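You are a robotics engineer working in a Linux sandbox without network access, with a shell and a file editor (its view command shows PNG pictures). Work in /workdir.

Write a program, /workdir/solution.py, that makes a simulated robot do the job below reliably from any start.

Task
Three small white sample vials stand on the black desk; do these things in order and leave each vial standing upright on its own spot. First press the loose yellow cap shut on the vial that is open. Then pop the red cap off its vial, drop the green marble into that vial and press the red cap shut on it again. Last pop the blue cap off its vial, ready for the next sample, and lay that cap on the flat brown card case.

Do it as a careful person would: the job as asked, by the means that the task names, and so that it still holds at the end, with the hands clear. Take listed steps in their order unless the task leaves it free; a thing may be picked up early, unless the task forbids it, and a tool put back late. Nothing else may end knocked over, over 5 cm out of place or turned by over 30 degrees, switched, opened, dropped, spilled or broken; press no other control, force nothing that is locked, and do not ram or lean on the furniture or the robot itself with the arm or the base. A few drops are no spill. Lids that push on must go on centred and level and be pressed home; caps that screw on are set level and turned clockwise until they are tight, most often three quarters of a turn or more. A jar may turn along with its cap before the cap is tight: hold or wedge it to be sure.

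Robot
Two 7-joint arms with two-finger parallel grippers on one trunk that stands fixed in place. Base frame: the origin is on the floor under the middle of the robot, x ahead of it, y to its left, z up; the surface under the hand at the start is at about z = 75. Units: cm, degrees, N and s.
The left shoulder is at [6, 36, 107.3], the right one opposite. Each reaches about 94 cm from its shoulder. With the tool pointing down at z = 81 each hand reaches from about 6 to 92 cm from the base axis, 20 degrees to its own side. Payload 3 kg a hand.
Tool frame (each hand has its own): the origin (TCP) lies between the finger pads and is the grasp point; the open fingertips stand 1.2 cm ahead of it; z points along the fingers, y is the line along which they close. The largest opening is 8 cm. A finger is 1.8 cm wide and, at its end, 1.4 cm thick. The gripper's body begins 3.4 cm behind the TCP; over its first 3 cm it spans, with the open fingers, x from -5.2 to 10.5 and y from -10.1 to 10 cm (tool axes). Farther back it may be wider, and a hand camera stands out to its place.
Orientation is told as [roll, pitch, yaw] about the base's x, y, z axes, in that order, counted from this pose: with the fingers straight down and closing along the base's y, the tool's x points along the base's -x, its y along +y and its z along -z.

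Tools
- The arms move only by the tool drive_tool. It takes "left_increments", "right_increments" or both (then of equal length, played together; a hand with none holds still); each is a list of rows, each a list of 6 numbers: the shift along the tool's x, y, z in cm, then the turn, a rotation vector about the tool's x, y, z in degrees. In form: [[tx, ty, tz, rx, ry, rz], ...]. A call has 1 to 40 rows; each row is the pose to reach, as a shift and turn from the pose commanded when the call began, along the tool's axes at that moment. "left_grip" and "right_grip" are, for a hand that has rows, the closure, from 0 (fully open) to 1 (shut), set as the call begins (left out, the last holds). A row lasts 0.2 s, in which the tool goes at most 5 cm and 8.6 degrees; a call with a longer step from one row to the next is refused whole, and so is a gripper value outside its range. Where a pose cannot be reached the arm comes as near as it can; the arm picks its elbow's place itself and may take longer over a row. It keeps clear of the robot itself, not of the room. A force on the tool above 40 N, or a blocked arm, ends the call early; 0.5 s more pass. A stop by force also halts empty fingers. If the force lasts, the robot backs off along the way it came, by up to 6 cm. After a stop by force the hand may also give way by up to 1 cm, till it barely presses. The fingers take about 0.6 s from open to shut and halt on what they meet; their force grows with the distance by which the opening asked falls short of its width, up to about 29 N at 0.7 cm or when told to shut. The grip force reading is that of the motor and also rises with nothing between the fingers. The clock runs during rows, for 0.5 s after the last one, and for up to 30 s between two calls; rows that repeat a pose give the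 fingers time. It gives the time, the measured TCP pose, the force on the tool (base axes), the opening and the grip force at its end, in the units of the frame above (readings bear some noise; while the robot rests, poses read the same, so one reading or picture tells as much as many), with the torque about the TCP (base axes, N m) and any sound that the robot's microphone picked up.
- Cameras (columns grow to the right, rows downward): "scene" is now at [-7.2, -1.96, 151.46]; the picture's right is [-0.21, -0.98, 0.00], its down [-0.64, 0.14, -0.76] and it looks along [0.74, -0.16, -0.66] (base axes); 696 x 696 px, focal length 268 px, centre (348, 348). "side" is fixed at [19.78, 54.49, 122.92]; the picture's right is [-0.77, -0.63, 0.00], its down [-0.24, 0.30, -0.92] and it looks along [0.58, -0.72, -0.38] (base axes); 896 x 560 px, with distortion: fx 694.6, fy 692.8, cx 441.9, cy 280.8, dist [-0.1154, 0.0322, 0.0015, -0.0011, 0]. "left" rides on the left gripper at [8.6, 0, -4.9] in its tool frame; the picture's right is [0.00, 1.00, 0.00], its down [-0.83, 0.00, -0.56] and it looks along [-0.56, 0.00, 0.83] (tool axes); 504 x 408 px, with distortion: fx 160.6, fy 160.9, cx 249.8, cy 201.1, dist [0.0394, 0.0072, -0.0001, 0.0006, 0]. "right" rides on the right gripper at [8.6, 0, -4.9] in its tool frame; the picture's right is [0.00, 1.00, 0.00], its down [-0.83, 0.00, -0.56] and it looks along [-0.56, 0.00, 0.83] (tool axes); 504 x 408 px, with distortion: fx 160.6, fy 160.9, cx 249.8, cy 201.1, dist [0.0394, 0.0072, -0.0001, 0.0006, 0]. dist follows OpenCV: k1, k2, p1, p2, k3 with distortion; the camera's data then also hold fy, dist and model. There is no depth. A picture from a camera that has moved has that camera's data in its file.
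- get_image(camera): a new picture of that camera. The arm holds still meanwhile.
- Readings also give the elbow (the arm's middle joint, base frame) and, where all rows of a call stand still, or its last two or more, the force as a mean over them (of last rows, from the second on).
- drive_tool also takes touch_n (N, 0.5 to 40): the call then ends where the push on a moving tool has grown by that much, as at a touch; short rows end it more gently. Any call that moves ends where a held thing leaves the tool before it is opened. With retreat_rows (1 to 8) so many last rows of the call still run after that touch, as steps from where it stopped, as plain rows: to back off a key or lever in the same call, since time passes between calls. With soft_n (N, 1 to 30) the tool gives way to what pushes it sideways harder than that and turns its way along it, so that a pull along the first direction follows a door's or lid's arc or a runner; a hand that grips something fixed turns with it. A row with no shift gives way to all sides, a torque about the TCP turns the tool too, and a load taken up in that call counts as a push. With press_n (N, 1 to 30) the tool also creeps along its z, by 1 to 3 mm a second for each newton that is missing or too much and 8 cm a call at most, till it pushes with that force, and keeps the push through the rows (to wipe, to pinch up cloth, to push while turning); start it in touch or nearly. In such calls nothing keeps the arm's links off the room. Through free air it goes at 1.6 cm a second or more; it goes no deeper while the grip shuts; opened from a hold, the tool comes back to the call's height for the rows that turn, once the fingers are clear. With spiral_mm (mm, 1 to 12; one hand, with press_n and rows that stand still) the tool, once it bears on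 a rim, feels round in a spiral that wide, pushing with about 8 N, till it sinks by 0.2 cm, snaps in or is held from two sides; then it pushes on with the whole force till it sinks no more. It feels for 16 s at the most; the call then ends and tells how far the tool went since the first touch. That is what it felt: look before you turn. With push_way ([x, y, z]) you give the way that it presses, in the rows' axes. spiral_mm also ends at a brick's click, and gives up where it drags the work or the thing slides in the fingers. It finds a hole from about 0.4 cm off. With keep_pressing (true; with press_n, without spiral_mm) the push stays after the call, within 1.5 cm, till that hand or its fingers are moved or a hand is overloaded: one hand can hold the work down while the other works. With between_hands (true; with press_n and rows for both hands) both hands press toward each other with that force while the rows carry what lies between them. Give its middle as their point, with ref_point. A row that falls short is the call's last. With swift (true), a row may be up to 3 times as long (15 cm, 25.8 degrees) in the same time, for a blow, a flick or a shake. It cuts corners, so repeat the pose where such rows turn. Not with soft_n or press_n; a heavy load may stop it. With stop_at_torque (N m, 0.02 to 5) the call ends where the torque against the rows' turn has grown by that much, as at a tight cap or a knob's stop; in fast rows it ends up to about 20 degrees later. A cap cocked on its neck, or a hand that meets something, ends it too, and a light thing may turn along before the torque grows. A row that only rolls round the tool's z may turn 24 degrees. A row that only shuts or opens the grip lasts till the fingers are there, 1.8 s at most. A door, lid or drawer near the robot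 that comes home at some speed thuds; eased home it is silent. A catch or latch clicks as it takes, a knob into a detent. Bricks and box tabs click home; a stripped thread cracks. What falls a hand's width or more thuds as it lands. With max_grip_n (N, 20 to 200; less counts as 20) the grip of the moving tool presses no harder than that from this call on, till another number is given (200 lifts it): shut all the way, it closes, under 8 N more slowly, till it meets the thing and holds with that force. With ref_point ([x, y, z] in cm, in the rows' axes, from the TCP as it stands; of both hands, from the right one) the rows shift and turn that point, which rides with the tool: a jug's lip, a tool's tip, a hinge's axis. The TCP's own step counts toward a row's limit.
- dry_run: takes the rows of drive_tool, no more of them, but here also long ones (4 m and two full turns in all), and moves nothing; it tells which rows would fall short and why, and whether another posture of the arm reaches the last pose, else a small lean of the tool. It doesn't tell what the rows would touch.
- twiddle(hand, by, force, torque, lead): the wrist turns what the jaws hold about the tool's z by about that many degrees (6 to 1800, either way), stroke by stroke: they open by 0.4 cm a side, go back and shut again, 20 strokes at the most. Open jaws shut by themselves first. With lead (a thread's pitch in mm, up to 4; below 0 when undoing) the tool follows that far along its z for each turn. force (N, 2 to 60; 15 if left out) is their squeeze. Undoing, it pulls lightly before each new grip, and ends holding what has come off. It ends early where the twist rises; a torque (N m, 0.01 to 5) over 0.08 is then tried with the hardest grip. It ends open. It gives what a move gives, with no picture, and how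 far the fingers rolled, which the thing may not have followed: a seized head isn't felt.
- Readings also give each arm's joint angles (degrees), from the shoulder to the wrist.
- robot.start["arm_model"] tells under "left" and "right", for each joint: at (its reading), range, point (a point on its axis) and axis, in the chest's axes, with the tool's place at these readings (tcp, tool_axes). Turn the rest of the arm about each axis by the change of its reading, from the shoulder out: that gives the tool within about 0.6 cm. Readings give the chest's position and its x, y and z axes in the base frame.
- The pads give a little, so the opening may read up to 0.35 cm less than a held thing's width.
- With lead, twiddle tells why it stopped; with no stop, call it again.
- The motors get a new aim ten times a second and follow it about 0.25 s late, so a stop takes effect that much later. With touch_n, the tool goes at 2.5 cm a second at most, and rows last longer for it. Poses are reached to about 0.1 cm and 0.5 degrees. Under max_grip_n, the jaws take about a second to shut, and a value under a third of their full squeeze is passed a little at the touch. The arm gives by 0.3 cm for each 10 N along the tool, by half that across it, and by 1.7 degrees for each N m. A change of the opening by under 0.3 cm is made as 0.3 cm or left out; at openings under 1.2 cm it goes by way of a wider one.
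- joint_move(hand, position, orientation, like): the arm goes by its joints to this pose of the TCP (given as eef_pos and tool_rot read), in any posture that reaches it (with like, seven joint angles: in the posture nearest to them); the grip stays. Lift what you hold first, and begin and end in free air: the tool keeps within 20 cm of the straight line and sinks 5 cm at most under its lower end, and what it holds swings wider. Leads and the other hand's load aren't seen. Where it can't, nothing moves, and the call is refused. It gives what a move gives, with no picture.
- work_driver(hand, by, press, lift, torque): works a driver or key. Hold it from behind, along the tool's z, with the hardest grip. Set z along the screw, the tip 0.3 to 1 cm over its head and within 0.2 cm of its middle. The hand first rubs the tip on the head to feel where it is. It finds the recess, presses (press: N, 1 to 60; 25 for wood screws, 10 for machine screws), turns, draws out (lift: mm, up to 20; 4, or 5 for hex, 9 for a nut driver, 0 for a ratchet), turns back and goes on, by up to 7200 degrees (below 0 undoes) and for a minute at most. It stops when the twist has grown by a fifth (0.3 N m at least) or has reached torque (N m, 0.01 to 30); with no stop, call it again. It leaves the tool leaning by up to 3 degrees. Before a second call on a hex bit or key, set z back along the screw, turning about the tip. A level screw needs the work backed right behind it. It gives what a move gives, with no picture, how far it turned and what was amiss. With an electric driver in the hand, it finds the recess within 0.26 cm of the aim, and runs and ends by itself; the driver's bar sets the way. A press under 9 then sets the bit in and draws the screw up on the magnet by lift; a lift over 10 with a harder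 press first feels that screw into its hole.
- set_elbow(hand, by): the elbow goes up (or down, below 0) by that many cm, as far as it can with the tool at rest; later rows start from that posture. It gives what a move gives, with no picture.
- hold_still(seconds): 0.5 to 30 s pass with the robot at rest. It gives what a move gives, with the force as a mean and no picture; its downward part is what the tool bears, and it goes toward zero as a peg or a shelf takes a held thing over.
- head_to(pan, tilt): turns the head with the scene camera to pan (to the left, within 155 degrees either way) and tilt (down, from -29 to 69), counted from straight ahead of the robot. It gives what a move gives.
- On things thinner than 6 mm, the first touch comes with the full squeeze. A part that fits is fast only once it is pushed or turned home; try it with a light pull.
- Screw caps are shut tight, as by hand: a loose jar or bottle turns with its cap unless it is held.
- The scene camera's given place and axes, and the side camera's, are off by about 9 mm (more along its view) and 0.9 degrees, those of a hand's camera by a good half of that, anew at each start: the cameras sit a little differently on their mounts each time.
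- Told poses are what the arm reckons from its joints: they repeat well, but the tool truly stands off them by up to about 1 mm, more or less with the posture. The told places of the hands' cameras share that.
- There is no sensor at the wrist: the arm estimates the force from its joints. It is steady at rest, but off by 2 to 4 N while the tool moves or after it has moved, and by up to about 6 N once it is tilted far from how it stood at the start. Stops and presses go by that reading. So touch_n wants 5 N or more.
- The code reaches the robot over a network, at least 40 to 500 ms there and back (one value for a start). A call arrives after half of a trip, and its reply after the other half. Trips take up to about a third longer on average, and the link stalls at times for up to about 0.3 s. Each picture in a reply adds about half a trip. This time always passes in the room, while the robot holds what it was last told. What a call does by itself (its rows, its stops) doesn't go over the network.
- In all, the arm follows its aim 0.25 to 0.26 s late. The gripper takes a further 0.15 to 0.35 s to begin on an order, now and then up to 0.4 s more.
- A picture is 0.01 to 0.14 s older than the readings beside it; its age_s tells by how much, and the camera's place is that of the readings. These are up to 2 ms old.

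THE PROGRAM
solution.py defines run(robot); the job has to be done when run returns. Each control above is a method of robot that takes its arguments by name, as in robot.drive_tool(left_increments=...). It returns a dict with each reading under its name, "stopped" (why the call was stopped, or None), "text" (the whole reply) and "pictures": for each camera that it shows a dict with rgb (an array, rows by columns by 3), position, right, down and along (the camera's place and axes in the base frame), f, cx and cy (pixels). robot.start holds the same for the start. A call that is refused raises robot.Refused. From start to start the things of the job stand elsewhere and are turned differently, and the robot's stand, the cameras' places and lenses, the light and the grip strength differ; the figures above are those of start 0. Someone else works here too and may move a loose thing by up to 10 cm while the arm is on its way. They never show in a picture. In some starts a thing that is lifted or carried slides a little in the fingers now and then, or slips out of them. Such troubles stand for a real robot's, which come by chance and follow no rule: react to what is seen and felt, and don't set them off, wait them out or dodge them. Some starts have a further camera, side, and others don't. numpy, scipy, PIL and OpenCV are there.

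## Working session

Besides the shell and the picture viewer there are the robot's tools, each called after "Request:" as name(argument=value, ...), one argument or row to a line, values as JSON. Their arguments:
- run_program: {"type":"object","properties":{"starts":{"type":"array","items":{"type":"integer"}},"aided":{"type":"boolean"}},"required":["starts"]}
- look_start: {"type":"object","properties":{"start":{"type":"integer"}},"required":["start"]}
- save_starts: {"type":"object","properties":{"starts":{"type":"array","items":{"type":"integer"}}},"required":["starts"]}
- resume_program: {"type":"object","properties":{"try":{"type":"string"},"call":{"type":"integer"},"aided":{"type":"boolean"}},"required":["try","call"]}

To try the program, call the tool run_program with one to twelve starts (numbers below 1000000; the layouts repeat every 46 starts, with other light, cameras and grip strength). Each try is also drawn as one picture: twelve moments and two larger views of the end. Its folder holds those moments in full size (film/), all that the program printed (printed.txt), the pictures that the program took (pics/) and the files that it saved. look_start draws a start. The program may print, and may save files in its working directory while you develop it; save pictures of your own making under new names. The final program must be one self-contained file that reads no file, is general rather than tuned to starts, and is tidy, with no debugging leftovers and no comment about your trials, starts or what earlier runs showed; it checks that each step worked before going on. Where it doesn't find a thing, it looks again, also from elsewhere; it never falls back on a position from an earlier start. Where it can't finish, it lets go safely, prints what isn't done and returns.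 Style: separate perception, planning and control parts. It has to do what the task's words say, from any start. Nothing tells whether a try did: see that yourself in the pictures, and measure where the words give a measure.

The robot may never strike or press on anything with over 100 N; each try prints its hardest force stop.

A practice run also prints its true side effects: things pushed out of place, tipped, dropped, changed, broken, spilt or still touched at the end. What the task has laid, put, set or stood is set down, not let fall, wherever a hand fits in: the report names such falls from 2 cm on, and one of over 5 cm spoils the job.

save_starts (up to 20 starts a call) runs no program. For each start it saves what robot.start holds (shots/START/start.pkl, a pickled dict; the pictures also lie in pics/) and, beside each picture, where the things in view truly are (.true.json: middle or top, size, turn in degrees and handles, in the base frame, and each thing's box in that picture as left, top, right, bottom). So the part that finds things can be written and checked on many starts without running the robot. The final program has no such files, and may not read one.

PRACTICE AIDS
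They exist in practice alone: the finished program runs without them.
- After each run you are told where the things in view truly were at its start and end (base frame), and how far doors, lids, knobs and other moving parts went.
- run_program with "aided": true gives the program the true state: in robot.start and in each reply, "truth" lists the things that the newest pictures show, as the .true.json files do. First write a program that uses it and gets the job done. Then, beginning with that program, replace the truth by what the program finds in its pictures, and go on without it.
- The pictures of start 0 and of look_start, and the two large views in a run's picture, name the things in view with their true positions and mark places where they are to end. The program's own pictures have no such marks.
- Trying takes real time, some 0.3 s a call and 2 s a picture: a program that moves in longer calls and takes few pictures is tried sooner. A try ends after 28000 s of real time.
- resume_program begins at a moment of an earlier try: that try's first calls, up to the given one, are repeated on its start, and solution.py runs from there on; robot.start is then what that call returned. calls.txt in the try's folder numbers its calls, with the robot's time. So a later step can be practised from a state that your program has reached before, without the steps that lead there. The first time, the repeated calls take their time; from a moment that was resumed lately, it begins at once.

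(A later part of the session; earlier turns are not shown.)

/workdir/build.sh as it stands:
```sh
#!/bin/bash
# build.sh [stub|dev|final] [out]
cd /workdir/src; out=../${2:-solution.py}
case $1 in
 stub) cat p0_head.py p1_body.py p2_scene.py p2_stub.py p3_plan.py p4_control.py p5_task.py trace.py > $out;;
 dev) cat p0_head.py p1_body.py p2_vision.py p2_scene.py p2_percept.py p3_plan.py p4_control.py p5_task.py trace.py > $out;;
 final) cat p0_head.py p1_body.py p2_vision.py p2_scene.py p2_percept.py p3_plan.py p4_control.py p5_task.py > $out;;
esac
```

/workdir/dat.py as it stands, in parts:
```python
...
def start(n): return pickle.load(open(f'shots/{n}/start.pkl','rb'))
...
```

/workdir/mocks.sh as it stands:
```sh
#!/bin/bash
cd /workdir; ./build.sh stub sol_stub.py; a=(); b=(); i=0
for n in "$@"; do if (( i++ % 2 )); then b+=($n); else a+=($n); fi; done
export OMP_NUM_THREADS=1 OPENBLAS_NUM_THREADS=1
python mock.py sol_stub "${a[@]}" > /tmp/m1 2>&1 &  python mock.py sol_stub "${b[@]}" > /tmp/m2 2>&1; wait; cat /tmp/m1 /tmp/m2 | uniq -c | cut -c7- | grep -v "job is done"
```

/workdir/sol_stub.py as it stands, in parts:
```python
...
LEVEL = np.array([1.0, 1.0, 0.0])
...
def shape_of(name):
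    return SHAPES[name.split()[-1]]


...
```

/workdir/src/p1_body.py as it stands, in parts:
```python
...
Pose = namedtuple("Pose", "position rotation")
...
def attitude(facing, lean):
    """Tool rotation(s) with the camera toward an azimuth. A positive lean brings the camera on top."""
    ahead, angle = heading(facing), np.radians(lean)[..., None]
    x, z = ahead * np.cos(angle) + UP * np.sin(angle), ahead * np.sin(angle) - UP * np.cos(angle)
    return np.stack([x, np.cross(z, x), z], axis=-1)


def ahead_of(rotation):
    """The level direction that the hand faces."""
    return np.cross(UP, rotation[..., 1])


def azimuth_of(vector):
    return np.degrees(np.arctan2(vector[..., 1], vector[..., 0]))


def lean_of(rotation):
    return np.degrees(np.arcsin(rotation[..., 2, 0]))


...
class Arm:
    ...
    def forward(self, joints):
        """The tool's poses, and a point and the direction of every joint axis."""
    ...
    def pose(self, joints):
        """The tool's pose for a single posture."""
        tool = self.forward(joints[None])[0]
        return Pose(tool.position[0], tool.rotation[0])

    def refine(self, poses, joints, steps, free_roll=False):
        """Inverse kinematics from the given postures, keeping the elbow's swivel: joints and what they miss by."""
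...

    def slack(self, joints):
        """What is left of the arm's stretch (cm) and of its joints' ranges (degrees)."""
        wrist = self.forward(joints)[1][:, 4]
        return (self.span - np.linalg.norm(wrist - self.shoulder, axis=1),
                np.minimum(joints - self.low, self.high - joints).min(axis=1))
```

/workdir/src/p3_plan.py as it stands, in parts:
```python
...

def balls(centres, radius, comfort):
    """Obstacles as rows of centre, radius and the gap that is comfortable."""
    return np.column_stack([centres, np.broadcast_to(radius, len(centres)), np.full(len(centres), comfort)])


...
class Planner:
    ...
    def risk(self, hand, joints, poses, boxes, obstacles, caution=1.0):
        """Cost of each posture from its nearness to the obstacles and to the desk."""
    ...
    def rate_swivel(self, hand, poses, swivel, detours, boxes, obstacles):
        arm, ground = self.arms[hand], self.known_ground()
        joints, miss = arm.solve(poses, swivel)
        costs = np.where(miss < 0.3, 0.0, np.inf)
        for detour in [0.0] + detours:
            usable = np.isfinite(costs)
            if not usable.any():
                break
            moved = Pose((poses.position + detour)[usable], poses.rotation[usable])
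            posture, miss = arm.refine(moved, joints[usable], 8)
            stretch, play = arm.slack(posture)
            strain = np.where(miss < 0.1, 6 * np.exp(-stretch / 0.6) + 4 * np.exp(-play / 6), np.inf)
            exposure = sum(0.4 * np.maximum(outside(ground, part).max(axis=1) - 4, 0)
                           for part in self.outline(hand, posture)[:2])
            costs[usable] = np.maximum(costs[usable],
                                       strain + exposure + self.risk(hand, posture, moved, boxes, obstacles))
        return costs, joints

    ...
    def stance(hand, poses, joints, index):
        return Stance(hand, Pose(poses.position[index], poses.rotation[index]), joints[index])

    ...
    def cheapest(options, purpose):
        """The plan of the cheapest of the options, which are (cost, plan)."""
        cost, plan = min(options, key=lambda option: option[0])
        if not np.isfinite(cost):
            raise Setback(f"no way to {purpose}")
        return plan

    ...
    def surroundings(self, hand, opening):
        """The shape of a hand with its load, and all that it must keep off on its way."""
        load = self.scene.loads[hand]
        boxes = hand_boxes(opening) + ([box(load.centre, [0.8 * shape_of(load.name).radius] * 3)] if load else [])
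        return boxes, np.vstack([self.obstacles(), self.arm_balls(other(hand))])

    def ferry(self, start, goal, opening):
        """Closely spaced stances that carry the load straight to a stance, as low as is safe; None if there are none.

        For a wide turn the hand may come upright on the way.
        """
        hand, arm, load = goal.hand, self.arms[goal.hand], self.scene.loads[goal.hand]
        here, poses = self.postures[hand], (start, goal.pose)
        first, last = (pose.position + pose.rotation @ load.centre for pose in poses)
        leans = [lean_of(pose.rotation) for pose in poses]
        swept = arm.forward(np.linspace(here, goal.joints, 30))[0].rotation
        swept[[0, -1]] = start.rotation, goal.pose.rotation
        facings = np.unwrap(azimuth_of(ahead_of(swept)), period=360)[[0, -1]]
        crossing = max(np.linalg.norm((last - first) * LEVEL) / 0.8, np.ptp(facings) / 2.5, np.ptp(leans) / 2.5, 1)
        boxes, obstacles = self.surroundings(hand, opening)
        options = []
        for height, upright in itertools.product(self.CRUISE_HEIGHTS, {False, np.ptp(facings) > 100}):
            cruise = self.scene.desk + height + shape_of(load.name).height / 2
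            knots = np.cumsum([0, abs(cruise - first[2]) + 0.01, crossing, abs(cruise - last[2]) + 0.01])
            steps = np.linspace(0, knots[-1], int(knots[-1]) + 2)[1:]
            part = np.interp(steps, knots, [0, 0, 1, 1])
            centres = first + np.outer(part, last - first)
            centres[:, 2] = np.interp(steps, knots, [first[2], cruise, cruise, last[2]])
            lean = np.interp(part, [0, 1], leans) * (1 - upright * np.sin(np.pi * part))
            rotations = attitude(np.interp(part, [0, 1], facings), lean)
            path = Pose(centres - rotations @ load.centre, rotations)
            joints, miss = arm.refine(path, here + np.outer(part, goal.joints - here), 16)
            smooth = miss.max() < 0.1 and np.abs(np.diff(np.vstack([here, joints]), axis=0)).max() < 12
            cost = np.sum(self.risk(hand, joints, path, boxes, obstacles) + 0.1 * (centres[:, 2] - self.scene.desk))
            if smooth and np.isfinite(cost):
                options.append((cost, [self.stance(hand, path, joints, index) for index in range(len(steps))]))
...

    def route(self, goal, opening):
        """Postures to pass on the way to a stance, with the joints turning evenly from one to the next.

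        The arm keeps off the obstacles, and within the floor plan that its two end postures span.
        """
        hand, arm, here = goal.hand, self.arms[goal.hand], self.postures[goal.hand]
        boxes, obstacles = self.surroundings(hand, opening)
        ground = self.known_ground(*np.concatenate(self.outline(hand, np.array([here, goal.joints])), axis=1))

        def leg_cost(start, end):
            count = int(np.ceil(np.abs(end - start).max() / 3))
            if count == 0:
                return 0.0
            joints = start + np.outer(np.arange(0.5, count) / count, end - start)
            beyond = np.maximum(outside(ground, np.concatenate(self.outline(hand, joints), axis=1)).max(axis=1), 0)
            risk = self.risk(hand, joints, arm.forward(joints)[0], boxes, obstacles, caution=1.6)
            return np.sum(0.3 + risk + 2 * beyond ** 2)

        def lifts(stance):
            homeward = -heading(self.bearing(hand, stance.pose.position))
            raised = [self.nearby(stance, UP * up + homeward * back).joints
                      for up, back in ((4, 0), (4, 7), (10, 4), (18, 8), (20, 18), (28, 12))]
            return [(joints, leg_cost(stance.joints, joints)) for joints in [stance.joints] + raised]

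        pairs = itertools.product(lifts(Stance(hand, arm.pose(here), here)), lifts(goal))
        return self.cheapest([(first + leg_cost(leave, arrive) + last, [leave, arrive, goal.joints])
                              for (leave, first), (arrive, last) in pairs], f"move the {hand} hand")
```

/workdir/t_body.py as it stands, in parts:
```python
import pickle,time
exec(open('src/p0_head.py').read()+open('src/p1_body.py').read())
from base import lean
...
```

```bash
cd /workdir && cat > ed.py <<'EOF'
def sub(p,*pairs):
    p='/workdir/'+p; s=open(p).read()
    for a,b in pairs:
        assert s.count(a)==1,(p,a,s.count(a))
        s=s.replace(a,b)
    open(p,'w').write(s)
def span(p,a,b,new):
    p='/workdir/'+p; s=open(p).read(); i=s.index(a); j=s.index(b,i) if b else len(s)
    open(p,'w').write(s[:i]+new+s[j:])
EOF
python - <<'EOF'
from ed import *
span('src/p1_body.py','    def slack(self',None,'''    def strain(self, joints):
        """Cost of each posture from its nearness to the arm's full stretch and to the ends of its joints' ranges."""
        stretch = self.span - np.linalg.norm(self.forward(joints)[1][:, 4] - self.shoulder, axis=1)
        play = np.minimum(joints - self.low, self.high - joints).min(axis=1)
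        return 6 * np.exp(-stretch / 0.6) + 4 * np.exp(-play / 6)
''')
sub('src/p3_plan.py',
('''            stretch, play = arm.slack(posture)
            strain = np.where(miss < 0.1, 6 * np.exp(-stretch / 0.6) + 4 * np.exp(-play / 6), np.inf)
''','''            strain = np.where(miss < 0.1, arm.strain(posture), np.inf)
'''))
span('src/p3_plan.py','    def ferry(self','    def route(self','''    def ferry(self, start, goal, opening):
        """Closely spaced stances that carry the load straight to a stance, as low as is safe; None if there are none."""
        hand, arm, here = goal.hand, self.arms[goal.hand], self.postures[goal.hand]
        swept = arm.forward(np.linspace(here, goal.joints, 30))[0].rotation
        swept[[0, -1]] = start.rotation, goal.pose.rotation
        facings = np.unwrap(azimuth_of(ahead_of(swept)), period=360)[[0, -1]]
        most_strain = arm.strain(np.array([here, goal.joints])).max() + 2.5
        boxes, obstacles = self.surroundings(hand, opening)
        options = []
        for height, upright in itertools.product(self.CRUISE_HEIGHTS, {False, np.ptp(facings) > 90}):
            path, turned = carrying_path(self.scene.loads[hand], start, goal.pose, facings,
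                                         self.scene.desk + height, upright)
            joints, miss = arm.refine(path, here + np.outer(turned, goal.joints - here), 16)
            smooth = miss.max() < 0.1 and np.abs(np.diff(np.vstack([here, joints]), axis=0)).max() < 12
            strain = arm.strain(joints)
            cost = np.sum(self.risk(hand, joints, path, boxes, obstacles) + strain
                          + 0.1 * (path.position[:, 2] - self.scene.desk))
            if smooth and strain.max() < most_strain and np.isfinite(cost):
                options.append((cost, [self.stance(hand, path, joints, index) for index in range(len(joints))]))
        return self.cheapest(options, "carry it") if options else None

''')
sub('src/p3_plan.py',
('''def balls(centres''','''def carrying_path(load, start, end, facings, cruise, upright):
    """Poses that lift the load's underside to a height, take it across and lower it, and how far each has turned.

    The hand turns from the one facing to the other while it crosses; it may come upright for that.
    """
    first, last = (pose.position + pose.rotation @ load.centre for pose in (start, end))
    leans, cruise = [lean_of(pose.rotation) for pose in (start, end)], cruise + shape_of(load.name).height / 2
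    crossing = max(np.linalg.norm((last - first) * LEVEL) / 0.8, np.ptp(facings) / 2.5, np.ptp(leans) / 2.5, 1)
    knots = np.cumsum([0, abs(cruise - first[2]) + 0.01, crossing + 30 * upright, abs(cruise - last[2]) + 0.01])
    steps = np.linspace(0, knots[-1], int(knots[-1]) + 2)[1:]
    part = np.interp(steps, knots, [0, 0, 1, 1])
    centres = first + np.outer(part, last - first)
    centres[:, 2] = np.interp(steps, knots, [first[2], cruise, cruise, last[2]])
    turned, lean = part, np.interp(part, [0, 1], leans)
    if upright:
        turned, lean = np.interp(part, [0.15, 0.85], [0, 1]), np.interp(part, [0, 0.3, 0.7, 1], np.insert(leans, 1, [0, 0]))
    rotations = attitude(np.interp(turned, [0, 1], facings), lean)
    return Pose(centres - rotations @ load.centre, rotations), turned


def balls(centres'''))
EOF
time ./mocks.sh 8 16 18 21 11 17 | cut -c1-420
```

```text
1 --- 8 marble [84.9 15.8 75.8] card [ 67.5 -19.5  75.6]
1 pick r(-106,24); put r(-127,24); h7; pop l(-95,58) r(75,64); put r(39,40); h6; pick l(28,46); put l(42,46); h7; pick l(-18,24); put l(-6,24); h7; pop l(-45,58) r(120,64); put r(-100,40); put r(-100,40); h6
1 calls 237 robot time 328.4 cpu 33
1     {'tablet': (1.0, 'r', 'open_vial/set_down/go', np.float64(303.2)), 'helmet': (1.0, 'l', 'open_vial', np.float64(125.7)), 'monitor': (2.9, 'r', 'open_vial', np.float64(288.0))} []
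1 --- 18 marble [91.1  9.1 75.8] card [78.8 -7.7 75.6]
1 pick r(146,12); put r(173,12); h6; pop l(-85,58) r(85,64); put r(58,40); h6; pick l(-18,46); put l(-6,33); h7; pick r(58,40); put r(63,40); h7; pop l(-45,58) r(120,64); put r(-45,51); put r(-45,51); h6
1 calls 243 robot time 340.5 cpu 30
1     {'tablet': (3.2, 'r', 'close_vial', np.float64(96.7)), 'helmet': (1.1, 'l', 'open_vial', np.float64(125.7)), 'monitor': (2.9, 'r', 'open_vial', np.float64(292.8))} []
1 --- 11 marble [75.8  7.6 75.8] card [77.5 -8.2 75.6]
1 pick r(-110,24); put r(-119,24); h7; pop l(-100,58) r(75,64); put r(-96,33); h6; pick l(68,12); put l(52,12); h6; pick r(-96,33); put r(-13,33); h7; pop l(-45,58) r(120,64); put r(15,46); put r(15,46); h13
1 calls 254 robot time 362.1 cpu 32
1     {'tablet': (2.2, 'r', 'open_vial/set_down/go', np.float64(327.4)), 'helmet': (0.5, 'l', 'open_vial', np.float64(145.1)), 'monitor': (2.9, 'r', 'open_vial/set_down/go', np.float64(323.9))} []
1 --- 16 marble [79.3  6.1 75.8] card [82.5 -3.2 75.6]
1 pick r(-44,24); put r(-78,24); h7; pop l(-90,58) r(75,64); put r(95,40); h6; pick r(72,33); put r(64,40); h5; pick r(107,33); put r(88,33); h5; pop l(-45,58) r(120,64); put r(-19,51); put r(-19,51); h6
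1 calls 232 robot time 317.4 cpu 30
1     {'tablet': (2.4, 'r', 'open_vial/set_down', np.float64(304.7)), 'helmet': (0.8, 'l', 'open_vial', np.float64(131.6)), 'monitor': (2.9, 'r', 'open_vial', np.float64(268.5))} []
1 --- 21 marble [79.1 17.6 75.8] card [83.1 -2.2 75.6]
1 pick r(-46,24); put r(-79,24); h7; pop l(-95,58) r(75,64); put r(106,46); h6; pick l(40,46); put l(30,46); h7; pick l(50,24); put l(66,24); h7; pop l(-45,58) r(120,64); put r(-18,51); put r(-18,51); h6
1 calls 242 robot time 337.3 cpu 30
1     {'tablet': (3.4, 'r', 'close_vial', np.float64(88.4)), 'helmet': (1.0, 'l', 'open_vial', np.float64(133.0)), 'monitor': (0.6, 'r', 'open_vial/set_down/go', np.float64(162.9))} []
1 --- 17 marble [69.4 -2.7 75.8] card [77.5  0.9 75.6]
1 pick r(-46,24); put r(-79,24); h7; pop l(-90,58) r(75,64); put r(-79,33); h6; pick l(-133,24); put l(78,33); h2; pick r(-7,33); put r(24,33); h5; pop l(-45,58) r(120,64); put r(57,51); put r(57,51); h6
1 calls 256 robot time 374.1 cpu 33
1     {'tablet': (3.0, 'r', 'close_vial/go', np.float64(252.5)), 'helmet': (0.8, 'l', 'open_vial', np.float64(128.4)), 'monitor': (2.9, 'r', 'open_vial/set_down/go', np.float64(345.2))} []
real	1m36.373s
user	3m6.928s
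sys	0m1.818s
```

```bash
cd /workdir && ./build.sh dev && python -c "import solution" && cp -r src src_bak3
```

```text
(no output)
```

Request:
run_program(
  starts=[12,13,18,20,22,23,24,25,26,27,28,29],
  aided=true,
)

```text
start 12: the program ran to its end; ended at 447 s after 248 calls; force stops 0; side effects: none; picture: runs/015_start12/film.png
truly, at the start (base frame, cm): sample vial middle [62.9, -12.0, 77.0], turned -135.0 degrees; sample vial middle [71.4, 6.4, 77.0], turned -135.0 degrees; marble middle [91.4, 11.3, 75.8], turned 124.0 degrees; sample top [71.4, 6.4, 75.4], turned -135.0 degrees; sample vial middle [64.0, -1.8, 77.0], turned -135.0 degrees; card case middle [77.8, 10.6, 75.6], turned -163.0 degrees; tablet wake button middle [45.6, -37.9, 94.9], slid to -0.0 (shut 0.0, open 0.3); tablet middle [46.6, -30.3, 85.1], turned -121.0 degrees; sample vial lid middle [64.0, -1.8, 79.5], turned -135.0 degrees; sample vial lid middle [71.4, -12.0, 75.4], turned -135.0 degrees; monitor middle [85.2, -25.1, 98.2], turned -137.0 degrees; sample vial lid middle [71.4, 6.4, 79.5], turned -135.0 degrees; monitor power button middle [74.5, -26.9, 76.5], slid to -0.0 (shut 0.0, open 0.3); skate helmet middle [85.9, 36.4, 81.7], turned -135.0 degrees
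truly, at the end (base frame, cm): sample vial middle [62.9, -12.0, 77.0], turned -135.0 degrees; sample vial middle [71.3, 6.8, 77.0], turned -138.0 degrees; marble middle [71.3, 6.8, 76.2], turned 130.0 degrees; sample top [71.3, 6.8, 75.4], turned -138.0 degrees; sample vial middle [64.0, -1.8, 77.0], turned -135.0 degrees; card case middle [77.8, 10.6, 75.6], turned -164.0 degrees; tablet wake button middle [45.6, -37.9, 94.9], slid to -0.0 (shut 0.0, open 0.3); tablet middle [46.6, -30.3, 85.1], turned -121.0 degrees; sample vial lid middle [62.9, -12.0, 79.5], turned -168.0 degrees; monitor middle [85.2, -25.1, 98.2], turned -137.0 degrees; monitor power button middle [74.5, -26.9, 76.5], slid to -0.0 (shut 0.0, open 0.3)
truly, parts that move: tablet wake button slides from 0 (shut) to 3 (open) mm: -0 at the start, -0 to -0 on the way, -0 at the end; monitor power button slides from 0 (shut) to 3 (open) mm: -0 at the start, -0 to -0 on the way, -0 at the end; computer backup button slides from 0 (shut) to 3 (open) mm: -0 at the start, -0 to -0 on the way, -0 at the end; computer power button slides from 0 (shut) to 3 (open) mm: -0 at the start, -0 to -0 on the way, -0 at the end
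The job is done.
pick r(-46,24); put r(-79,24); h7; pop l(-70,58) r(90,64); put r(39,40); h6; pick l(-16,46); put l(-6,33); h7; pick r(-15,12); put r(-9,12); h6; pop l(-45,58) r(120,64); put r(63,46); put r(63,46); h8
calls 248 robot time 447.2 cpu 54

start 13: the program ran to its end; ended at 227 s after 129 calls; force stops 0; side effects: none; picture: runs/015_start13/film.png
truly, at the start (base frame, cm): sample vial middle [62.9, -12.0, 77.0], turned -135.0 degrees; sample vial middle [71.4, 6.4, 77.0], turned -135.0 degrees; marble middle [88.0, -0.9, 75.8], turned 60.0 degrees; sample top [71.4, 6.4, 75.4], turned -135.0 degrees; sample vial middle [64.0, -1.8, 77.0], turned -135.0 degrees; card case middle [75.9, -2.8, 75.6], turned -76.0 degrees; tablet wake button middle [45.6, -38.0, 94.9], slid to -0.0 (shut 0.0, open 0.3); tablet middle [46.6, -30.3, 85.1], turned -121.0 degrees; monitor middle [85.2, -25.2, 98.2], turned -137.0 degrees; sample vial lid middle [71.4, 6.4, 79.5], turned -135.0 degrees; sample vial lid middle [64.0, -1.8, 79.5], turned -135.0 degrees; monitor power button middle [74.5, -26.9, 76.5], slid to -0.0 (shut 0.0, open 0.3); skate helmet middle [85.9, 36.4, 81.7], turned -135.0 degrees; sample vial lid middle [71.4, -12.0, 75.4], turned -135.0 degrees
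truly, at the end (base frame, cm): sample vial middle [62.9, -12.1, 77.0], turned -135.0 degrees; sample vial middle [71.5, 6.3, 77.0], turned -135.0 degrees; marble middle [88.0, -0.9, 75.8], turned 60.0 degrees; sample top [71.5, 6.3, 75.4], turned -135.0 degrees; sample vial middle [64.0, -1.8, 77.0], turned -135.0 degrees; card case middle [75.9, -2.8, 75.6], turned -76.0 degrees; tablet wake button middle [45.6, -38.0, 94.9], slid to -0.0 (shut 0.0, open 0.3); tablet middle [46.6, -30.3, 85.1], turned -121.0 degrees; sample vial lid middle [62.9, -12.1, 79.5], turned -168.0 degrees; monitor middle [85.2, -25.2, 98.2], turned -137.0 degrees; monitor power button middle [74.5, -26.9, 76.5], slid to -0.0 (shut 0.0, open 0.3)
truly, parts that move: tablet wake button slides from 0 (shut) to 3 (open) mm: -0 at the start, -0 to -0 on the way, -0 at the end; monitor power button slides from 0 (shut) to 3 (open) mm: -0 at the start, -0 to -0 on the way, -0 at the end; computer backup button slides from 0 (shut) to 3 (open) mm: -0 at the start, -0 to -0 on the way, -0 at the end; computer power button slides from 0 (shut) to 3 (open) mm: -0 at the start, -0 to -0 on the way, -0 at the end
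Setback: no way to take the marble to its place.
Setback: no way to take the marble to its place.
Setback: no way to take the marble to its place.
Setback: no way to take the marble to its place.
Setback: no way to take the marble to its place.
Setback: no way to take the marble to its place.
Not done: drop the marble into the red cap's vial; press the red cap shut; pop the blue cap off; lay the blue cap on the card case; see that the vials stand upright.
pick r(-46,24); put r(-79,24); h7; pop l(-90,58) r(75,64); put r(95,40); h6
calls 129 robot time 227.3 cpu 55

start 18: the program ran to its end; ended at 423 s after 238 calls; force stops 0; side effects: none; picture: runs/015_start18/film.png
truly, at the start (base frame, cm): sample vial middle [62.9, -12.0, 77.0], turned -135.0 degrees; sample vial middle [71.4, 6.4, 77.0], turned -135.0 degrees; marble middle [91.1, 9.1, 75.8], turned 150.0 degrees; sample top [71.4, 6.4, 75.4], turned -135.0 degrees; sample vial middle [64.0, -1.8, 77.0], turned -135.0 degrees; card case middle [78.8, -7.7, 75.6], turned 180.0 degrees; tablet wake button middle [45.6, -38.0, 94.9], slid to -0.0 (shut 0.0, open 0.3); tablet middle [46.6, -30.3, 85.1], turned -121.0 degrees; sample vial lid middle [64.0, -1.8, 79.5], turned -135.0 degrees; sample vial lid middle [71.4, 6.4, 79.5], turned -135.0 degrees; sample vial lid middle [71.4, -12.0, 75.4], turned -135.0 degrees; monitor middle [85.2, -25.2, 98.2], turned -137.0 degrees; monitor power button middle [74.5, -26.9, 76.5], slid to -0.0 (shut 0.0, open 0.3); skate helmet middle [85.9, 36.4, 81.7], turned -135.0 degrees
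truly, at the end (base frame, cm): sample vial middle [63.0, -12.0, 77.0], turned -134.0 degrees; sample vial middle [71.6, 6.4, 77.0], turned -137.0 degrees; marble middle [71.6, 6.4, 76.2], turned 179.0 degrees; sample top [71.6, 6.4, 75.4], turned -137.0 degrees; sample vial middle [64.0, -1.7, 77.0], turned -135.0 degrees; card case middle [78.9, -7.7, 75.6], turned 180.0 degrees; tablet wake button middle [45.6, -38.0, 94.9], slid to -0.0 (shut 0.0, open 0.3); tablet middle [46.6, -30.3, 85.1], turned -121.0 degrees; sample vial lid middle [63.0, -12.0, 79.5], turned -108.0 degrees; monitor middle [85.2, -25.2, 98.2], turned -137.0 degrees
truly, parts that move: tablet wake button slides from 0 (shut) to 3 (open) mm: -0 at the start, -0 to -0 on the way, -0 at the end; monitor power button slides from 0 (shut) to 3 (open) mm: -0 at the start, -0 to -0 on the way, -0 at the end; computer backup button slides from 0 (shut) to 3 (open) mm: -0 at the start, -0 to -0 on the way, -0 at the end; computer power button slides from 0 (shut) to 3 (open) mm: -0 at the start, -0 to -0 on the way, -0 at the end
The job is done.
pick r(146,12); put r(173,12); h6; pop l(-85,58) r(85,64); put r(58,40); h6; pick l(-18,46); put l(-6,33); h7; pick r(70,33); put r(75,33); h7; pop l(-45,58) r(120,64); put r(-45,51); put r(-45,51); h6
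calls 238 robot time 423.1 cpu 57

start 20: the program ran to its end; ended at 396 s after 242 calls; force stops 0; side effects: none; picture: runs/015_start20/film.png
truly, at the start (base frame, cm): sample vial middle [59.4, -8.5, 77.0], turned -135.0 degrees; sample vial middle [67.9, 9.9, 77.0], turned -135.0 degrees; marble middle [67.7, 1.5, 75.8], turned 11.0 degrees; sample top [67.9, 9.9, 75.4], turned -135.0 degrees; sample vial middle [60.5, 1.8, 77.0], turned -135.0 degrees; card case middle [87.3, 7.4, 75.6], turned -165.0 degrees; tablet wake button middle [42.1, -34.4, 94.9], slid to -0.0 (shut 0.0, open 0.3); tablet middle [43.0, -26.8, 85.1], turned -121.0 degrees; sample vial lid middle [67.9, 9.9, 79.5], turned -135.0 degrees; sample vial lid middle [60.5, 1.8, 79.5], turned -135.0 degrees; sample vial lid middle [67.9, -8.5, 75.4], turned -135.0 degrees; monitor middle [81.6, -21.6, 98.2], turned -137.0 degrees; monitor power button middle [71.0, -23.4, 76.5], slid to -0.0 (shut 0.0, open 0.3); skate helmet middle [82.4, 40.0, 81.7], turned -135.0 degrees
truly, at the end (base frame, cm): sample vial middle [59.3, -8.4, 77.0], turned -135.0 degrees; sample vial middle [67.9, 9.9, 77.0], turned -135.0 degrees; marble middle [67.9, 9.9, 76.2], turned -20.0 degrees; sample top [67.9, 9.9, 75.4], turned -135.0 degrees; sample vial middle [60.5, 1.8, 77.0], turned -135.0 degrees; card case middle [87.3, 7.4, 75.6], turned -165.0 degrees; tablet wake button middle [42.1, -34.4, 94.9], slid to -0.0 (shut 0.0, open 0.3); tablet middle [43.0, -26.8, 85.1], turned -121.0 degrees; monitor middle [81.6, -21.6, 98.2], turned -137.0 degrees; sample vial lid middle [59.3, -8.4, 79.5], turned -151.0 degrees; monitor power button middle [71.0, -23.4, 76.5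], slid to -0.0 (shut 0.0, open 0.3); sample vial lid middle [67.9, 9.9, 79.5], turned -118.0 degrees
truly, parts that move: tablet wake button slides from 0 (shut) to 3 (open) mm: -0 at the start, -0 to -0 on the way, -0 at the end; monitor power button slides from 0 (shut) to 3 (open) mm: -0 at the start, -0 to -0 on the way, -0 at the end; computer backup button slides from 0 (shut) to 3 (open) mm: -0 at the start, -0 to -0 on the way, -0 at the end; computer power button slides from 0 (shut) to 3 (open) mm: -0 at the start, -0 to -0 on the way, -0 at the end
The job is done.
pick l(-102,33); put l(-118,33); h7; pop l(-85,58) r(85,64); put r(87,51); h6; pick r(145,33); put r(115,33); h5; pick r(99,33); put r(115,33); h7; pop l(-45,58) r(120,64); put r(123,40); h6; pick l(134,24); put l(10,33); h2
calls 242 robot time 395.9 cpu 62

start 22: the program ran to its end; ended at 408 s after 240 calls; force stops 0; side effects: none; picture: runs/015_start22/film.png
truly, at the start (base frame, cm): sample vial middle [59.4, -8.5, 77.0], turned -135.0 degrees; sample vial middle [67.9, 9.9, 77.0], turned -135.0 degrees; marble middle [90.2, 12.9, 75.8], turned 162.0 degrees; sample top [67.9, 9.9, 75.4], turned -135.0 degrees; sample vial middle [60.5, 1.8, 77.0], turned -135.0 degrees; card case middle [80.7, 1.3, 75.6], turned -56.0 degrees; tablet wake button middle [42.1, -34.4, 94.9], slid to -0.0 (shut 0.0, open 0.3); tablet middle [43.0, -26.8, 85.1], turned -121.0 degrees; sample vial lid middle [67.9, 9.9, 79.5], turned -135.0 degrees; sample vial lid middle [60.5, 1.8, 79.5], turned -135.0 degrees; monitor middle [81.6, -21.6, 98.2], turned -137.0 degrees; monitor power button middle [70.9, -23.4, 76.5], slid to -0.0 (shut 0.0, open 0.3); sample vial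 lid middle [67.9, -8.5, 75.4], turned -135.0 degrees; skate helmet middle [82.4, 40.0, 81.7], turned -135.0 degrees
truly, at the end (base frame, cm): sample vial middle [59.3, -8.4, 77.0], turned -135.0 degrees; sample vial middle [67.7, 9.9, 77.0], turned -135.0 degrees; marble middle [67.7, 9.9, 76.2], turned 166.0 degrees; sample top [67.7, 9.9, 75.4], turned -135.0 degrees; sample vial middle [60.5, 1.8, 77.0], turned -137.0 degrees; card case middle [80.8, 1.4, 75.6], turned -56.0 degrees; tablet wake button middle [42.1, -34.4, 94.9], slid to -0.0 (shut 0.0, open 0.3); tablet middle [43.0, -26.8, 85.1], turned -121.0 degrees; monitor middle [81.6, -21.6, 98.2], turned -137.0 degrees; sample vial lid middle [59.3, -8.4, 79.5], turned -151.0 degrees; monitor power button middle [70.9, -23.4, 76.5], slid to -0.0 (shut 0.0, open 0.3); sample vial lid middle [67.7, 9.9, 79.5], turned -142.0 degrees
truly, parts that move: tablet wake button slides from 0 (shut) to 3 (open) mm: -0 at the start, -0 to -0 on the way, -0 at the end; monitor power button slides from 0 (shut) to 3 (open) mm: -0 at the start, -0 to -0 on the way, -0 at the end; computer backup button slides from 0 (shut) to 3 (open) mm: -0 at the start, -0 to -0 on the way, -0 at the end; computer power button slides from 0 (shut) to 3 (open) mm: -0 at the start, -0 to -0 on the way, -0 at the end
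The job is done.
pick l(-102,33); put l(-118,33); h7; pop l(-85,58) r(85,64); put r(61,40); h6; pick l(-9,40); put l(-5,24); h7; pick r(98,24); put r(115,24); h7; pop l(-45,58) r(120,64); put r(-28,51); put r(-28,51); h6
calls 240 robot time 407.8 cpu 54

start 23: the program ran to its end; ended at 421 s after 247 calls; force stops 0; side effects: none; picture: runs/015_start23/film.png
truly, at the start (base frame, cm): sample vial middle [66.5, -15.5, 77.0], turned -135.0 degrees; sample vial middle [75.0, 2.8, 77.0], turned -135.0 degrees; marble middle [82.2, 10.0, 75.8], turned -70.0 degrees; sample top [75.0, 2.8, 75.4], turned -135.0 degrees; sample vial middle [67.5, -5.3, 77.0], turned -135.0 degrees; card case middle [82.6, -6.1, 75.6], turned -140.0 degrees; tablet wake button middle [49.2, -41.5, 94.9], slid to -0.0 (shut 0.0, open 0.3); monitor middle [88.7, -28.7, 98.2], turned -137.0 degrees; tablet middle [50.1, -33.9, 85.1], turned -121.0 degrees; monitor power button middle [78.0, -30.4, 76.5], slid to -0.0 (shut 0.0, open 0.3); sample vial lid middle [75.0, -15.5, 75.4], turned -135.0 degrees; sample vial lid middle [67.5, -5.3, 79.5], turned -135.0 degrees; sample vial lid middle [75.0, 2.8, 79.5], turned -135.0 degrees
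truly, at the end (base frame, cm): sample vial middle [66.4, -15.5, 77.0], turned -135.0 degrees; sample vial middle [75.1, 3.0, 77.0], turned -138.0 degrees; marble middle [75.1, 3.0, 76.2], turned -42.0 degrees; sample top [75.1, 3.0, 75.4], turned -138.0 degrees; sample vial middle [67.5, -5.3, 77.0], turned -135.0 degrees; card case middle [82.6, -6.0, 75.6], turned -140.0 degrees; tablet wake button middle [49.2, -41.5, 94.9], slid to -0.0 (shut 0.0, open 0.3); tablet middle [50.1, -33.9, 85.1], turned -121.0 degrees; sample vial lid middle [66.4, -15.5, 79.5], turned -109.0 degrees
truly, parts that move: tablet wake button slides from 0 (shut) to 3 (open) mm: -0 at the start, -0 to -0 on the way, -0 at the end; monitor power button slides from 0 (shut) to 3 (open) mm: -0 at the start, -0 to -0 on the way, -0 at the end; computer backup button slides from 0 (shut) to 3 (open) mm: -0 at the start, -0 to -0 on the way, -0 at the end; computer power button slides from 0 (shut) to 3 (open) mm: -0 at the start, -0 to -0 on the way, -0 at the end
look 27 marble slid [ 0.12 -0.24  0.05]
The job is done.
pick r(155,0); put r(-179,0); h4; pop l(-80,58) r(85,64); put r(-84,40); h6; pick l(35,24); put l(40,24); h7; pick l(-24,24); put l(-8,24); h7; pop l(-45,58) r(120,64); put r(-21,46); put r(-21,46); h6
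calls 247 robot time 420.6 cpu 54

start 24: the program ran to its end; ended at 443 s after 261 calls; force stops 0; side effects: none; picture: runs/015_start24/film.png
truly, at the start (base frame, cm): sample vial middle [62.9, -12.0, 77.0], turned -135.0 degrees; sample vial middle [71.4, 6.4, 77.0], turned -135.0 degrees; marble middle [78.3, 5.1, 75.8], turned 119.0 degrees; sample top [71.4, 6.4, 75.4], turned -135.0 degrees; sample vial middle [64.0, -1.8, 77.0], turned -135.0 degrees; card case middle [88.8, 10.7, 75.6], turned -76.0 degrees; tablet wake button middle [45.6, -38.0, 94.9], slid to -0.0 (shut 0.0, open 0.3); tablet middle [46.6, -30.3, 85.1], turned -121.0 degrees; sample vial lid middle [71.4, 6.4, 79.5], turned -135.0 degrees; skate helmet middle [85.9, 36.4, 81.7], turned -135.0 degrees; sample vial lid middle [64.0, -1.8, 79.5], turned -135.0 degrees; old phone middle [90.5, 35.4, 133.6], turned -120.0 degrees; monitor middle [85.2, -25.2, 98.2], turned -137.0 degrees
truly, at the end (base frame, cm): sample vial middle [62.9, -12.0, 77.0], turned -135.0 degrees; sample vial middle [71.4, 6.5, 77.0], turned -134.0 degrees; marble middle [71.4, 6.5, 76.2], turned 121.0 degrees; sample top [71.4, 6.5, 75.4], turned -134.0 degrees; sample vial middle [64.0, -1.8, 77.0], turned -134.0 degrees; card case middle [88.8, 10.7, 75.6], turned -76.0 degrees; tablet wake button middle [45.6, -38.0, 94.9], slid to -0.0 (shut 0.0, open 0.3); tablet middle [46.6, -30.3, 85.1], turned -121.0 degrees; sample vial lid middle [62.9, -12.0, 79.5], turned -168.0 degrees; monitor middle [85.2, -25.2, 98.2], turned -137.0 degrees; monitor power button middle [74.5, -26.9, 76.5], slid to -0.0 (shut 0.0, open 0.3)
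truly, parts that move: tablet wake button slides from 0 (shut) to 3 (open) mm: -0 at the start, -0 to -0 on the way, -0 at the end; computer backup button slides from 0 (shut) to 3 (open) mm: -0 at the start, -0 to -0 on the way, -0 at the end; monitor power button slides from 0 (shut) to 3 (open) mm: -0 at the start, -0 to -0 on the way, -0 at the end; computer power button slides from 0 (shut) to 3 (open) mm: -0 at the start, -0 to -0 on the way, -0 at the end
look 47 blue cap slid [ 0.23 -0.1   0.1 ]
look 48 blue cap slid [-0.29  0.09 -0.13]
The job is done.
pick r(-46,24); put r(-79,24); h7; pop l(-90,58) r(75,64); put r(39,40); h6; pick l(31,12); put l(42,12); h6; pick l(-18,24); put l(-6,24); h7; pop l(-45,58) r(120,64); put r(-78,40); h6; pick l(-16,12); put l(-15,24); h2
calls 261 robot time 442.6 cpu 62

start 25: the program ran to its end; ended at 519 s after 258 calls; force stops 0; side effects: none; picture: runs/015_start25/film.png
truly, at the start (base frame, cm): sample vial middle [62.9, -19.1, 77.0], turned -135.0 degrees; sample vial middle [71.4, -0.7, 77.0], turned -135.0 degrees; marble middle [66.8, -6.1, 75.8], turned -137.0 degrees; sample top [71.4, -0.7, 75.4], turned -135.0 degrees; sample vial middle [64.0, -8.8, 77.0], turned -135.0 degrees; card case middle [80.6, -14.0, 75.6], turned 124.0 degrees; monitor middle [85.2, -32.2, 98.2], turned -137.0 degrees; tablet wake button middle [45.6, -45.0, 94.9], slid to -0.0 (shut 0.0, open 0.3); tablet middle [46.6, -37.4, 85.1], turned -121.0 degrees; sample vial lid middle [71.4, -0.7, 79.5], turned -135.0 degrees; monitor power button middle [74.5, -34.0, 76.5], slid to -0.0 (shut 0.0, open 0.3); sample vial lid middle [64.0, -8.8, 79.5], turned -135.0 degrees; skate helmet middle [85.9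, 29.4, 81.7], turned -135.0 degrees; sample vial lid middle [71.4, -19.1, 75.4], turned -135.0 degrees; old phone middle [90.5, 28.3, 133.6], turned -120.0 degrees; spiky ball middle [80.8, 47.6, 78.2], turned -135.0 degrees
truly, at the end (base frame, cm): sample vial middle [63.0, -19.0, 77.0], turned -135.0 degrees; sample vial middle [71.5, -0.7, 77.0], turned -132.0 degrees; marble middle [71.5, -0.7, 76.2], turned -124.0 degrees; sample top [71.5, -0.7, 75.4], turned -132.0 degrees; sample vial middle [64.0, -8.8, 77.0], turned -135.0 degrees; card case middle [80.6, -14.0, 75.6], turned 124.0 degrees; tablet wake button middle [45.6, -45.0, 94.9], slid to -0.0 (shut 0.0, open 0.3); tablet middle [46.6, -37.4, 85.1], turned -121.0 degrees; sample vial lid middle [63.0, -19.0, 79.5], turned -157.0 degrees; monitor middle [85.2, -32.2, 98.2], turned -137.0 degrees; monitor power button middle [74.5, -34.0, 76.5], slid to -0.0 (shut 0.0, open 0.3)
truly, parts that move: tablet wake button slides from 0 (shut) to 3 (open) mm: -0 at the start, -0 to -0 on the way, -0 at the end; monitor power button slides from 0 (shut) to 3 (open) mm: -0 at the start, -0 to -0 on the way, -0 at the end; computer backup button slides from 0 (shut) to 3 (open) mm: -0 at the start, -0 to -0 on the way, -0 at the end
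Setback: the marble is not where it was.
The job is done.
pick r(-99,33); put r(-122,33); h7; pop l(-90,58) r(75,64); put r(41,40); h6; pick r(-136,12); pick r(-160,12); put r(-134,0); h6; pick r(41,40); put r(46,40); h7; pop l(-45,58) r(120,64); put r(4,51); put r(4,51); h13
calls 258 robot time 519.2 cpu 66

start 26: the program ran to its end; ended at 354 s after 233 calls; force stops 0; side effects: none; picture: runs/015_start26/film.png
truly, at the start (base frame, cm): sample vial middle [66.5, -15.6, 77.0], turned -135.0 degrees; sample vial middle [75.0, 2.8, 77.0], turned -135.0 degrees; marble middle [86.4, 6.2, 75.8], turned 88.0 degrees; sample top [75.0, 2.8, 75.4], turned -135.0 degrees; sample vial middle [67.5, -5.3, 77.0], turned -135.0 degrees; card case middle [96.0, 2.4, 75.6], turned 80.0 degrees; tablet wake button middle [49.2, -41.5, 94.9], slid to -0.0 (shut 0.0, open 0.3); tablet middle [50.1, -33.9, 85.1], turned -121.0 degrees; monitor middle [88.7, -28.7, 98.2], turned -137.0 degrees; monitor power button middle [78.0, -30.4, 76.5], slid to -0.0 (shut 0.0, open 0.3); sample vial lid middle [75.0, -15.6, 75.4], turned -135.0 degrees; skate helmet middle [89.4, 32.9, 81.7], turned -135.0 degrees; sample vial lid middle [67.5, -5.3, 79.5], turned -135.0 degrees; sample vial lid middle [75.0, 2.8, 79.5], turned -135.0 degrees; old phone middle [94.0, 31.8, 133.6], turned -120.0 degrees; spiky ball middle [84.4, 51.1, 78.2], turned -135.0 degrees
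truly, at the end (base frame, cm): sample vial middle [66.5, -15.5, 77.0], turned -135.0 degrees; sample vial middle [75.0, 2.9, 77.0], turned -133.0 degrees; marble middle [75.0, 2.9, 76.2], turned 75.0 degrees; sample top [75.0, 2.9, 75.4], turned -133.0 degrees; sample vial middle [67.4, -5.3, 77.0], turned -135.0 degrees; card case middle [96.0, 2.4, 75.6], turned 80.0 degrees; tablet wake button middle [49.2, -41.5, 94.9], slid to -0.0 (shut 0.0, open 0.3); tablet middle [50.1, -33.9, 85.1], turned -121.0 degrees; sample vial lid middle [66.5, -15.5, 79.5], turned 179.0 degrees
truly, parts that move: tablet wake button slides from 0 (shut) to 3 (open) mm: -0 at the start, -0 to -0 on the way, -0 at the end; monitor power button slides from 0 (shut) to 3 (open) mm: -0 at the start, -0 to -0 on the way, -0 at the end; computer backup button slides from 0 (shut) to 3 (open) mm: -0 at the start, -0 to -0 on the way, -0 at the end; computer power button slides from 0 (shut) to 3 (open) mm: -0 at the start, -0 to -0 on the way, -0 at the end
Setback: no way to take the blue cap to its place.
Setback: no way to take the blue cap to its place.
Setback: no way to take the blue cap to its place.
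Setback: no way to take the blue cap to its place.
Setback: no way to take the blue cap to its place.
Setback: no way to take the blue cap to its place.
Not done: lay the blue cap on the card case; see that the vials stand upright.
pick r(-37,33); put r(-83,33); h7; pop l(-80,58) r(85,64); put r(55,46); h6; pick l(-8,40); put l(-8,33); h7; pick r(67,33); put r(83,33); h7; pop l(-45,58) r(120,64); put r(103,46); h6
calls 233 robot time 353.8 cpu 64

start 27: the program crashed; ended at 663 s after 327 calls; force stops 0; side effects: sample/cap on the floor; picture: runs/015_start27/film.png
truly, at the start (base frame, cm): sample vial middle [62.9, -4.9, 77.0], turned -135.0 degrees; sample vial middle [71.4, 13.4, 77.0], turned -135.0 degrees; marble middle [74.5, 20.1, 75.8], turned -45.0 degrees; sample top [71.4, 13.4, 75.4], turned -135.0 degrees; sample vial middle [64.0, 5.3, 77.0], turned -135.0 degrees; card case middle [82.0, 3.3, 75.6], turned -71.0 degrees; tablet wake button middle [45.6, -30.9, 94.9], slid to -0.0 (shut 0.0, open 0.3); monitor middle [85.2, -18.1, 98.2], turned -137.0 degrees; tablet middle [46.6, -23.3, 85.1], turned -121.0 degrees; sample vial lid middle [71.4, 13.4, 79.5], turned -135.0 degrees; monitor power button middle [74.5, -19.8, 76.5], slid to -0.0 (shut 0.0, open 0.3); sample vial lid middle [64.0, 5.3, 79.5], turned -135.0 degrees; sample vial lid middle [71.4, -4.9, 75.4], turned -135.0 degrees; skate helmet middle [85.9, 43.5, 81.7], turned -135.0 degrees
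truly, at the end (base frame, cm): sample vial middle [62.9, -4.9, 77.0], turned -135.0 degrees; sample vial middle [71.3, 13.6, 77.0], turned -134.0 degrees; marble middle [71.3, 13.6, 76.2], turned -63.0 degrees; sample top [71.3, 13.6, 75.4], turned -134.0 degrees; sample vial middle [64.0, 5.3, 77.0], turned -135.0 degrees; card case middle [82.0, 3.3, 75.6], turned -71.0 degrees; sample vial lid middle [64.0, 5.3, 79.5], turned -135.0 degrees; sample vial lid middle [62.9, -4.9, 79.5], turned -151.0 degrees; monitor middle [85.2, -18.1, 98.2], turned -137.0 degrees; monitor power button middle [74.5, -19.8, 76.5], slid to -0.0 (shut 0.0, open 0.3); tablet middle [46.6, -23.3, 85.1], turned -121.0 degrees; tablet wake button middle [45.6, -30.9, 94.9], slid to -0.0 (shut 0.0, open 0.3); computer backup button middle [106.6, 11.9, 92.2], slid to -0.0 (shut 0.0, open 0.3)
truly, parts that move: tablet wake button slides from 0 (shut) to 3 (open) mm: -0 at the start, -0 to -0 on the way, -0 at the end; monitor power button slides from 0 (shut) to 3 (open) mm: -0 at the start, -0 to -0 on the way, -0 at the end; computer backup button slides from 0 (shut) to 3 (open) mm: -0 at the start, -0 to -0 on the way, -0 at the end
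Setback: the marble is not where it was.
look 37 red cap slid [ 0.46 -0.17  0.1 ]
Setback: the red cap did not snap shut.
Setback: there is nothing under the red cap.
Setback: there is nothing under the red cap.
Setback: there is nothing under the red cap.
look 42 red cap slid [-0.64  0.12 -0.37]
call 264 find/overlook/grip heard: thud, thud
Setback: the red cap is nowhere to be seen.
Traceback (most recent call last):
  File "solution.py", line 1710, in run
    job.look = spied; job.run()
                      ~~~~~~~^^
  File "solution.py", line 1647, in run
    if not self.achieve(step):
           ~~~~~~~~~~~~^^^^^^
  File "solution.py", line 1641, in achieve
    any(self.attempt(self.recover) for _ in range(3))
    ~~~^^^^^^^^^^^^^^^^^^^^^^^^^^^^^^^^^^^^^^^^^^^^^^
  File "solution.py", line 1641, in <genexpr>
    any(self.attempt(self.recover) for _ in range(3))
        ~~~~~~~~~~~~^^^^^^^^^^^^^^
  File "solution.py", line 1625, in attempt
    action()
    ~~~~~~^^
  File "solution.py", line 1605, in recover
    self.back_out(hand)
    ~~~~~~~~~~~~~^^^^^^
  File "solution.py", line 1363, in back_out
    self.driver.move(hand, *reversed(self.ways_out.pop(hand)))
    ~~~~~~~~~~~~~~~~^^^^^^^^^^^^^^^^^^^^^^^^^^^^^^^^^^^^^^^^^^
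  File "solution.py", line 1242, in move
    self.drive({hand: [pose for start, end in ends for pose in between(start, end, step, 4.0)]}, **options)
    ~~~~~~~~~~^^^^^^^^^^^^^^^^^^^^^^^^^^^^^^^^^^^^^^^^^^^^^^^^^^^^^^^^^^^^^^^^^^^^^^^^^^^^^^^^^^^^^^^^^^^^^
  File "solution.py", line 1233, in drive
    self.note(self.robot.drive_tool(**options), {hand: path[-1] for hand, path in paths.items()})
              ~~~~~~~~~~~~~~~~~~~~~^^^^^^^^^^^
  File "solution.py", line 1668, in call
    try: r = getattr(s.r, name)(**k)
             ~~~~~~~~~~~~~~~~~~^^^^^
Refused: the rows must be a list of 1 to 40 entries

start 28: the program ran to its end; ended at 387 s after 246 calls; force stops 0; side effects: none; picture: runs/015_start28/film.png
truly, at the start (base frame, cm): sample vial middle [70.0, -12.0, 77.0], turned -135.0 degrees; sample vial middle [78.5, 6.4, 77.0], turned -135.0 degrees; marble middle [88.7, 12.7, 75.8], turned 154.0 degrees; sample top [78.5, 6.4, 75.4], turned -135.0 degrees; sample vial middle [71.1, -1.8, 77.0], turned -135.0 degrees; card case middle [86.0, 1.0, 75.6], turned 113.0 degrees; tablet wake button middle [52.7, -38.0, 94.9], slid to -0.0 (shut 0.0, open 0.3); tablet middle [53.6, -30.3, 85.1], turned -121.0 degrees; monitor middle [92.2, -25.2, 98.2], turned -137.0 degrees; sample vial lid middle [71.1, -1.8, 79.5], turned -135.0 degrees; monitor power button middle [81.6, -26.9, 76.5], slid to -0.0 (shut 0.0, open 0.3); sample vial lid middle [78.5, -12.0, 75.4], turned -135.0 degrees; sample vial lid middle [78.5, 6.4, 79.5], turned -135.0 degrees
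truly, at the end (base frame, cm): sample vial middle [70.0, -12.0, 77.0], turned -135.0 degrees; sample vial middle [78.7, 6.3, 77.0], turned -133.0 degrees; marble middle [78.7, 6.3, 76.2], turned 146.0 degrees; sample top [78.7, 6.3, 75.4], turned -133.0 degrees; sample vial middle [71.1, -1.7, 77.0], turned -134.0 degrees; card case middle [86.1, 1.0, 75.6], turned 113.0 degrees; tablet wake button middle [52.7, -38.0, 94.9], slid to -0.0 (shut 0.0, open 0.3); tablet middle [53.6, -30.3, 85.1], turned -121.0 degrees; sample vial lid middle [70.0, -12.0, 79.5], turned -168.0 degrees
truly, parts that move: tablet wake button slides from 0 (shut) to 3 (open) mm: -0 at the start, -0 to -0 on the way, -0 at the end; monitor power button slides from 0 (shut) to 3 (open) mm: -0 at the start, -0 to -0 on the way, -0 at the end; computer backup button slides from 0 (shut) to 3 (open) mm: -0 at the start, -0 to -0 on the way, -0 at the end
look 42 blue cap slid [0.17 0.01 0.2 ]
The job is done.
pick r(-48,24); put r(-81,24); h7; pop l(-90,58) r(75,64); put r(90,33); h6; pick l(-4,40); put l(-4,33); h7; pick r(21,24); put r(24,24); h7; pop l(-45,58) r(120,64); put r(55,51); put r(55,51); h8
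calls 246 robot time 387.3 cpu 53

start 29: the program ran to its end; ended at 396 s after 241 calls; force stops 0; side effects: none; picture: runs/015_start29/film.png
truly, at the start (base frame, cm): sample vial middle [66.5, -8.5, 77.0], turned -135.0 degrees; sample vial middle [75.0, 9.9, 77.0], turned -135.0 degrees; marble middle [83.3, -5.2, 75.8], turned -61.0 degrees; sample top [75.0, 9.9, 75.4], turned -135.0 degrees; sample vial middle [67.5, 1.8, 77.0], turned -135.0 degrees; card case middle [71.5, -16.3, 75.6], turned -34.0 degrees; tablet wake button middle [49.2, -34.4, 94.9], slid to -0.0 (shut 0.0, open 0.3); tablet middle [50.1, -26.8, 85.1], turned -121.0 degrees; monitor middle [88.7, -21.6, 98.2], turned -137.0 degrees; sample vial lid middle [67.5, 1.8, 79.5], turned -135.0 degrees; monitor power button middle [78.0, -23.4, 76.5], slid to -0.0 (shut 0.0, open 0.3); sample vial lid middle [75.0, 9.9, 79.5], turned -135.0 degrees; sample vial lid middle [75.0, -8.5, 75.4], turned -135.0 degrees
truly, at the end (base frame, cm): sample vial middle [66.4, -8.5, 77.0], turned -135.0 degrees; sample vial middle [75.1, 9.9, 77.0], turned -135.0 degrees; marble middle [75.1, 9.9, 76.2], turned -50.0 degrees; sample top [75.1, 9.9, 75.4], turned -135.0 degrees; sample vial middle [67.6, 1.8, 77.0], turned -135.0 degrees; card case middle [71.5, -16.3, 75.6], turned -34.0 degrees; tablet wake button middle [49.2, -34.4, 94.9], slid to -0.0 (shut 0.0, open 0.3); tablet middle [50.1, -26.8, 85.1], turned -121.0 degrees; sample vial lid middle [66.4, -8.5, 79.5], turned -108.0 degrees
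truly, parts that move: tablet wake button slides from 0 (shut) to 3 (open) mm: -0 at the start, -0 to -0 on the way, -0 at the end; monitor power button slides from 0 (shut) to 3 (open) mm: -0 at the start, -0 to -0 on the way, -0 at the end; computer backup button slides from 0 (shut) to 3 (open) mm: -0 at the start, -0 to -0 on the way, -0 at the end
look 13 yellow cap slid [-0.18  0.18 -0.04]
The job is done.
pick r(-116,12); put r(-90,12); h6; pop l(-90,58) r(75,64); put r(30,46); h8; pick r(40,46); put r(52,46); h7; pick l(29,40); put l(45,40); h7; pop l(-45,58) r(120,64); put r(-86,46); put r(-86,46); h6
calls 241 robot time 395.3 cpu 60
```

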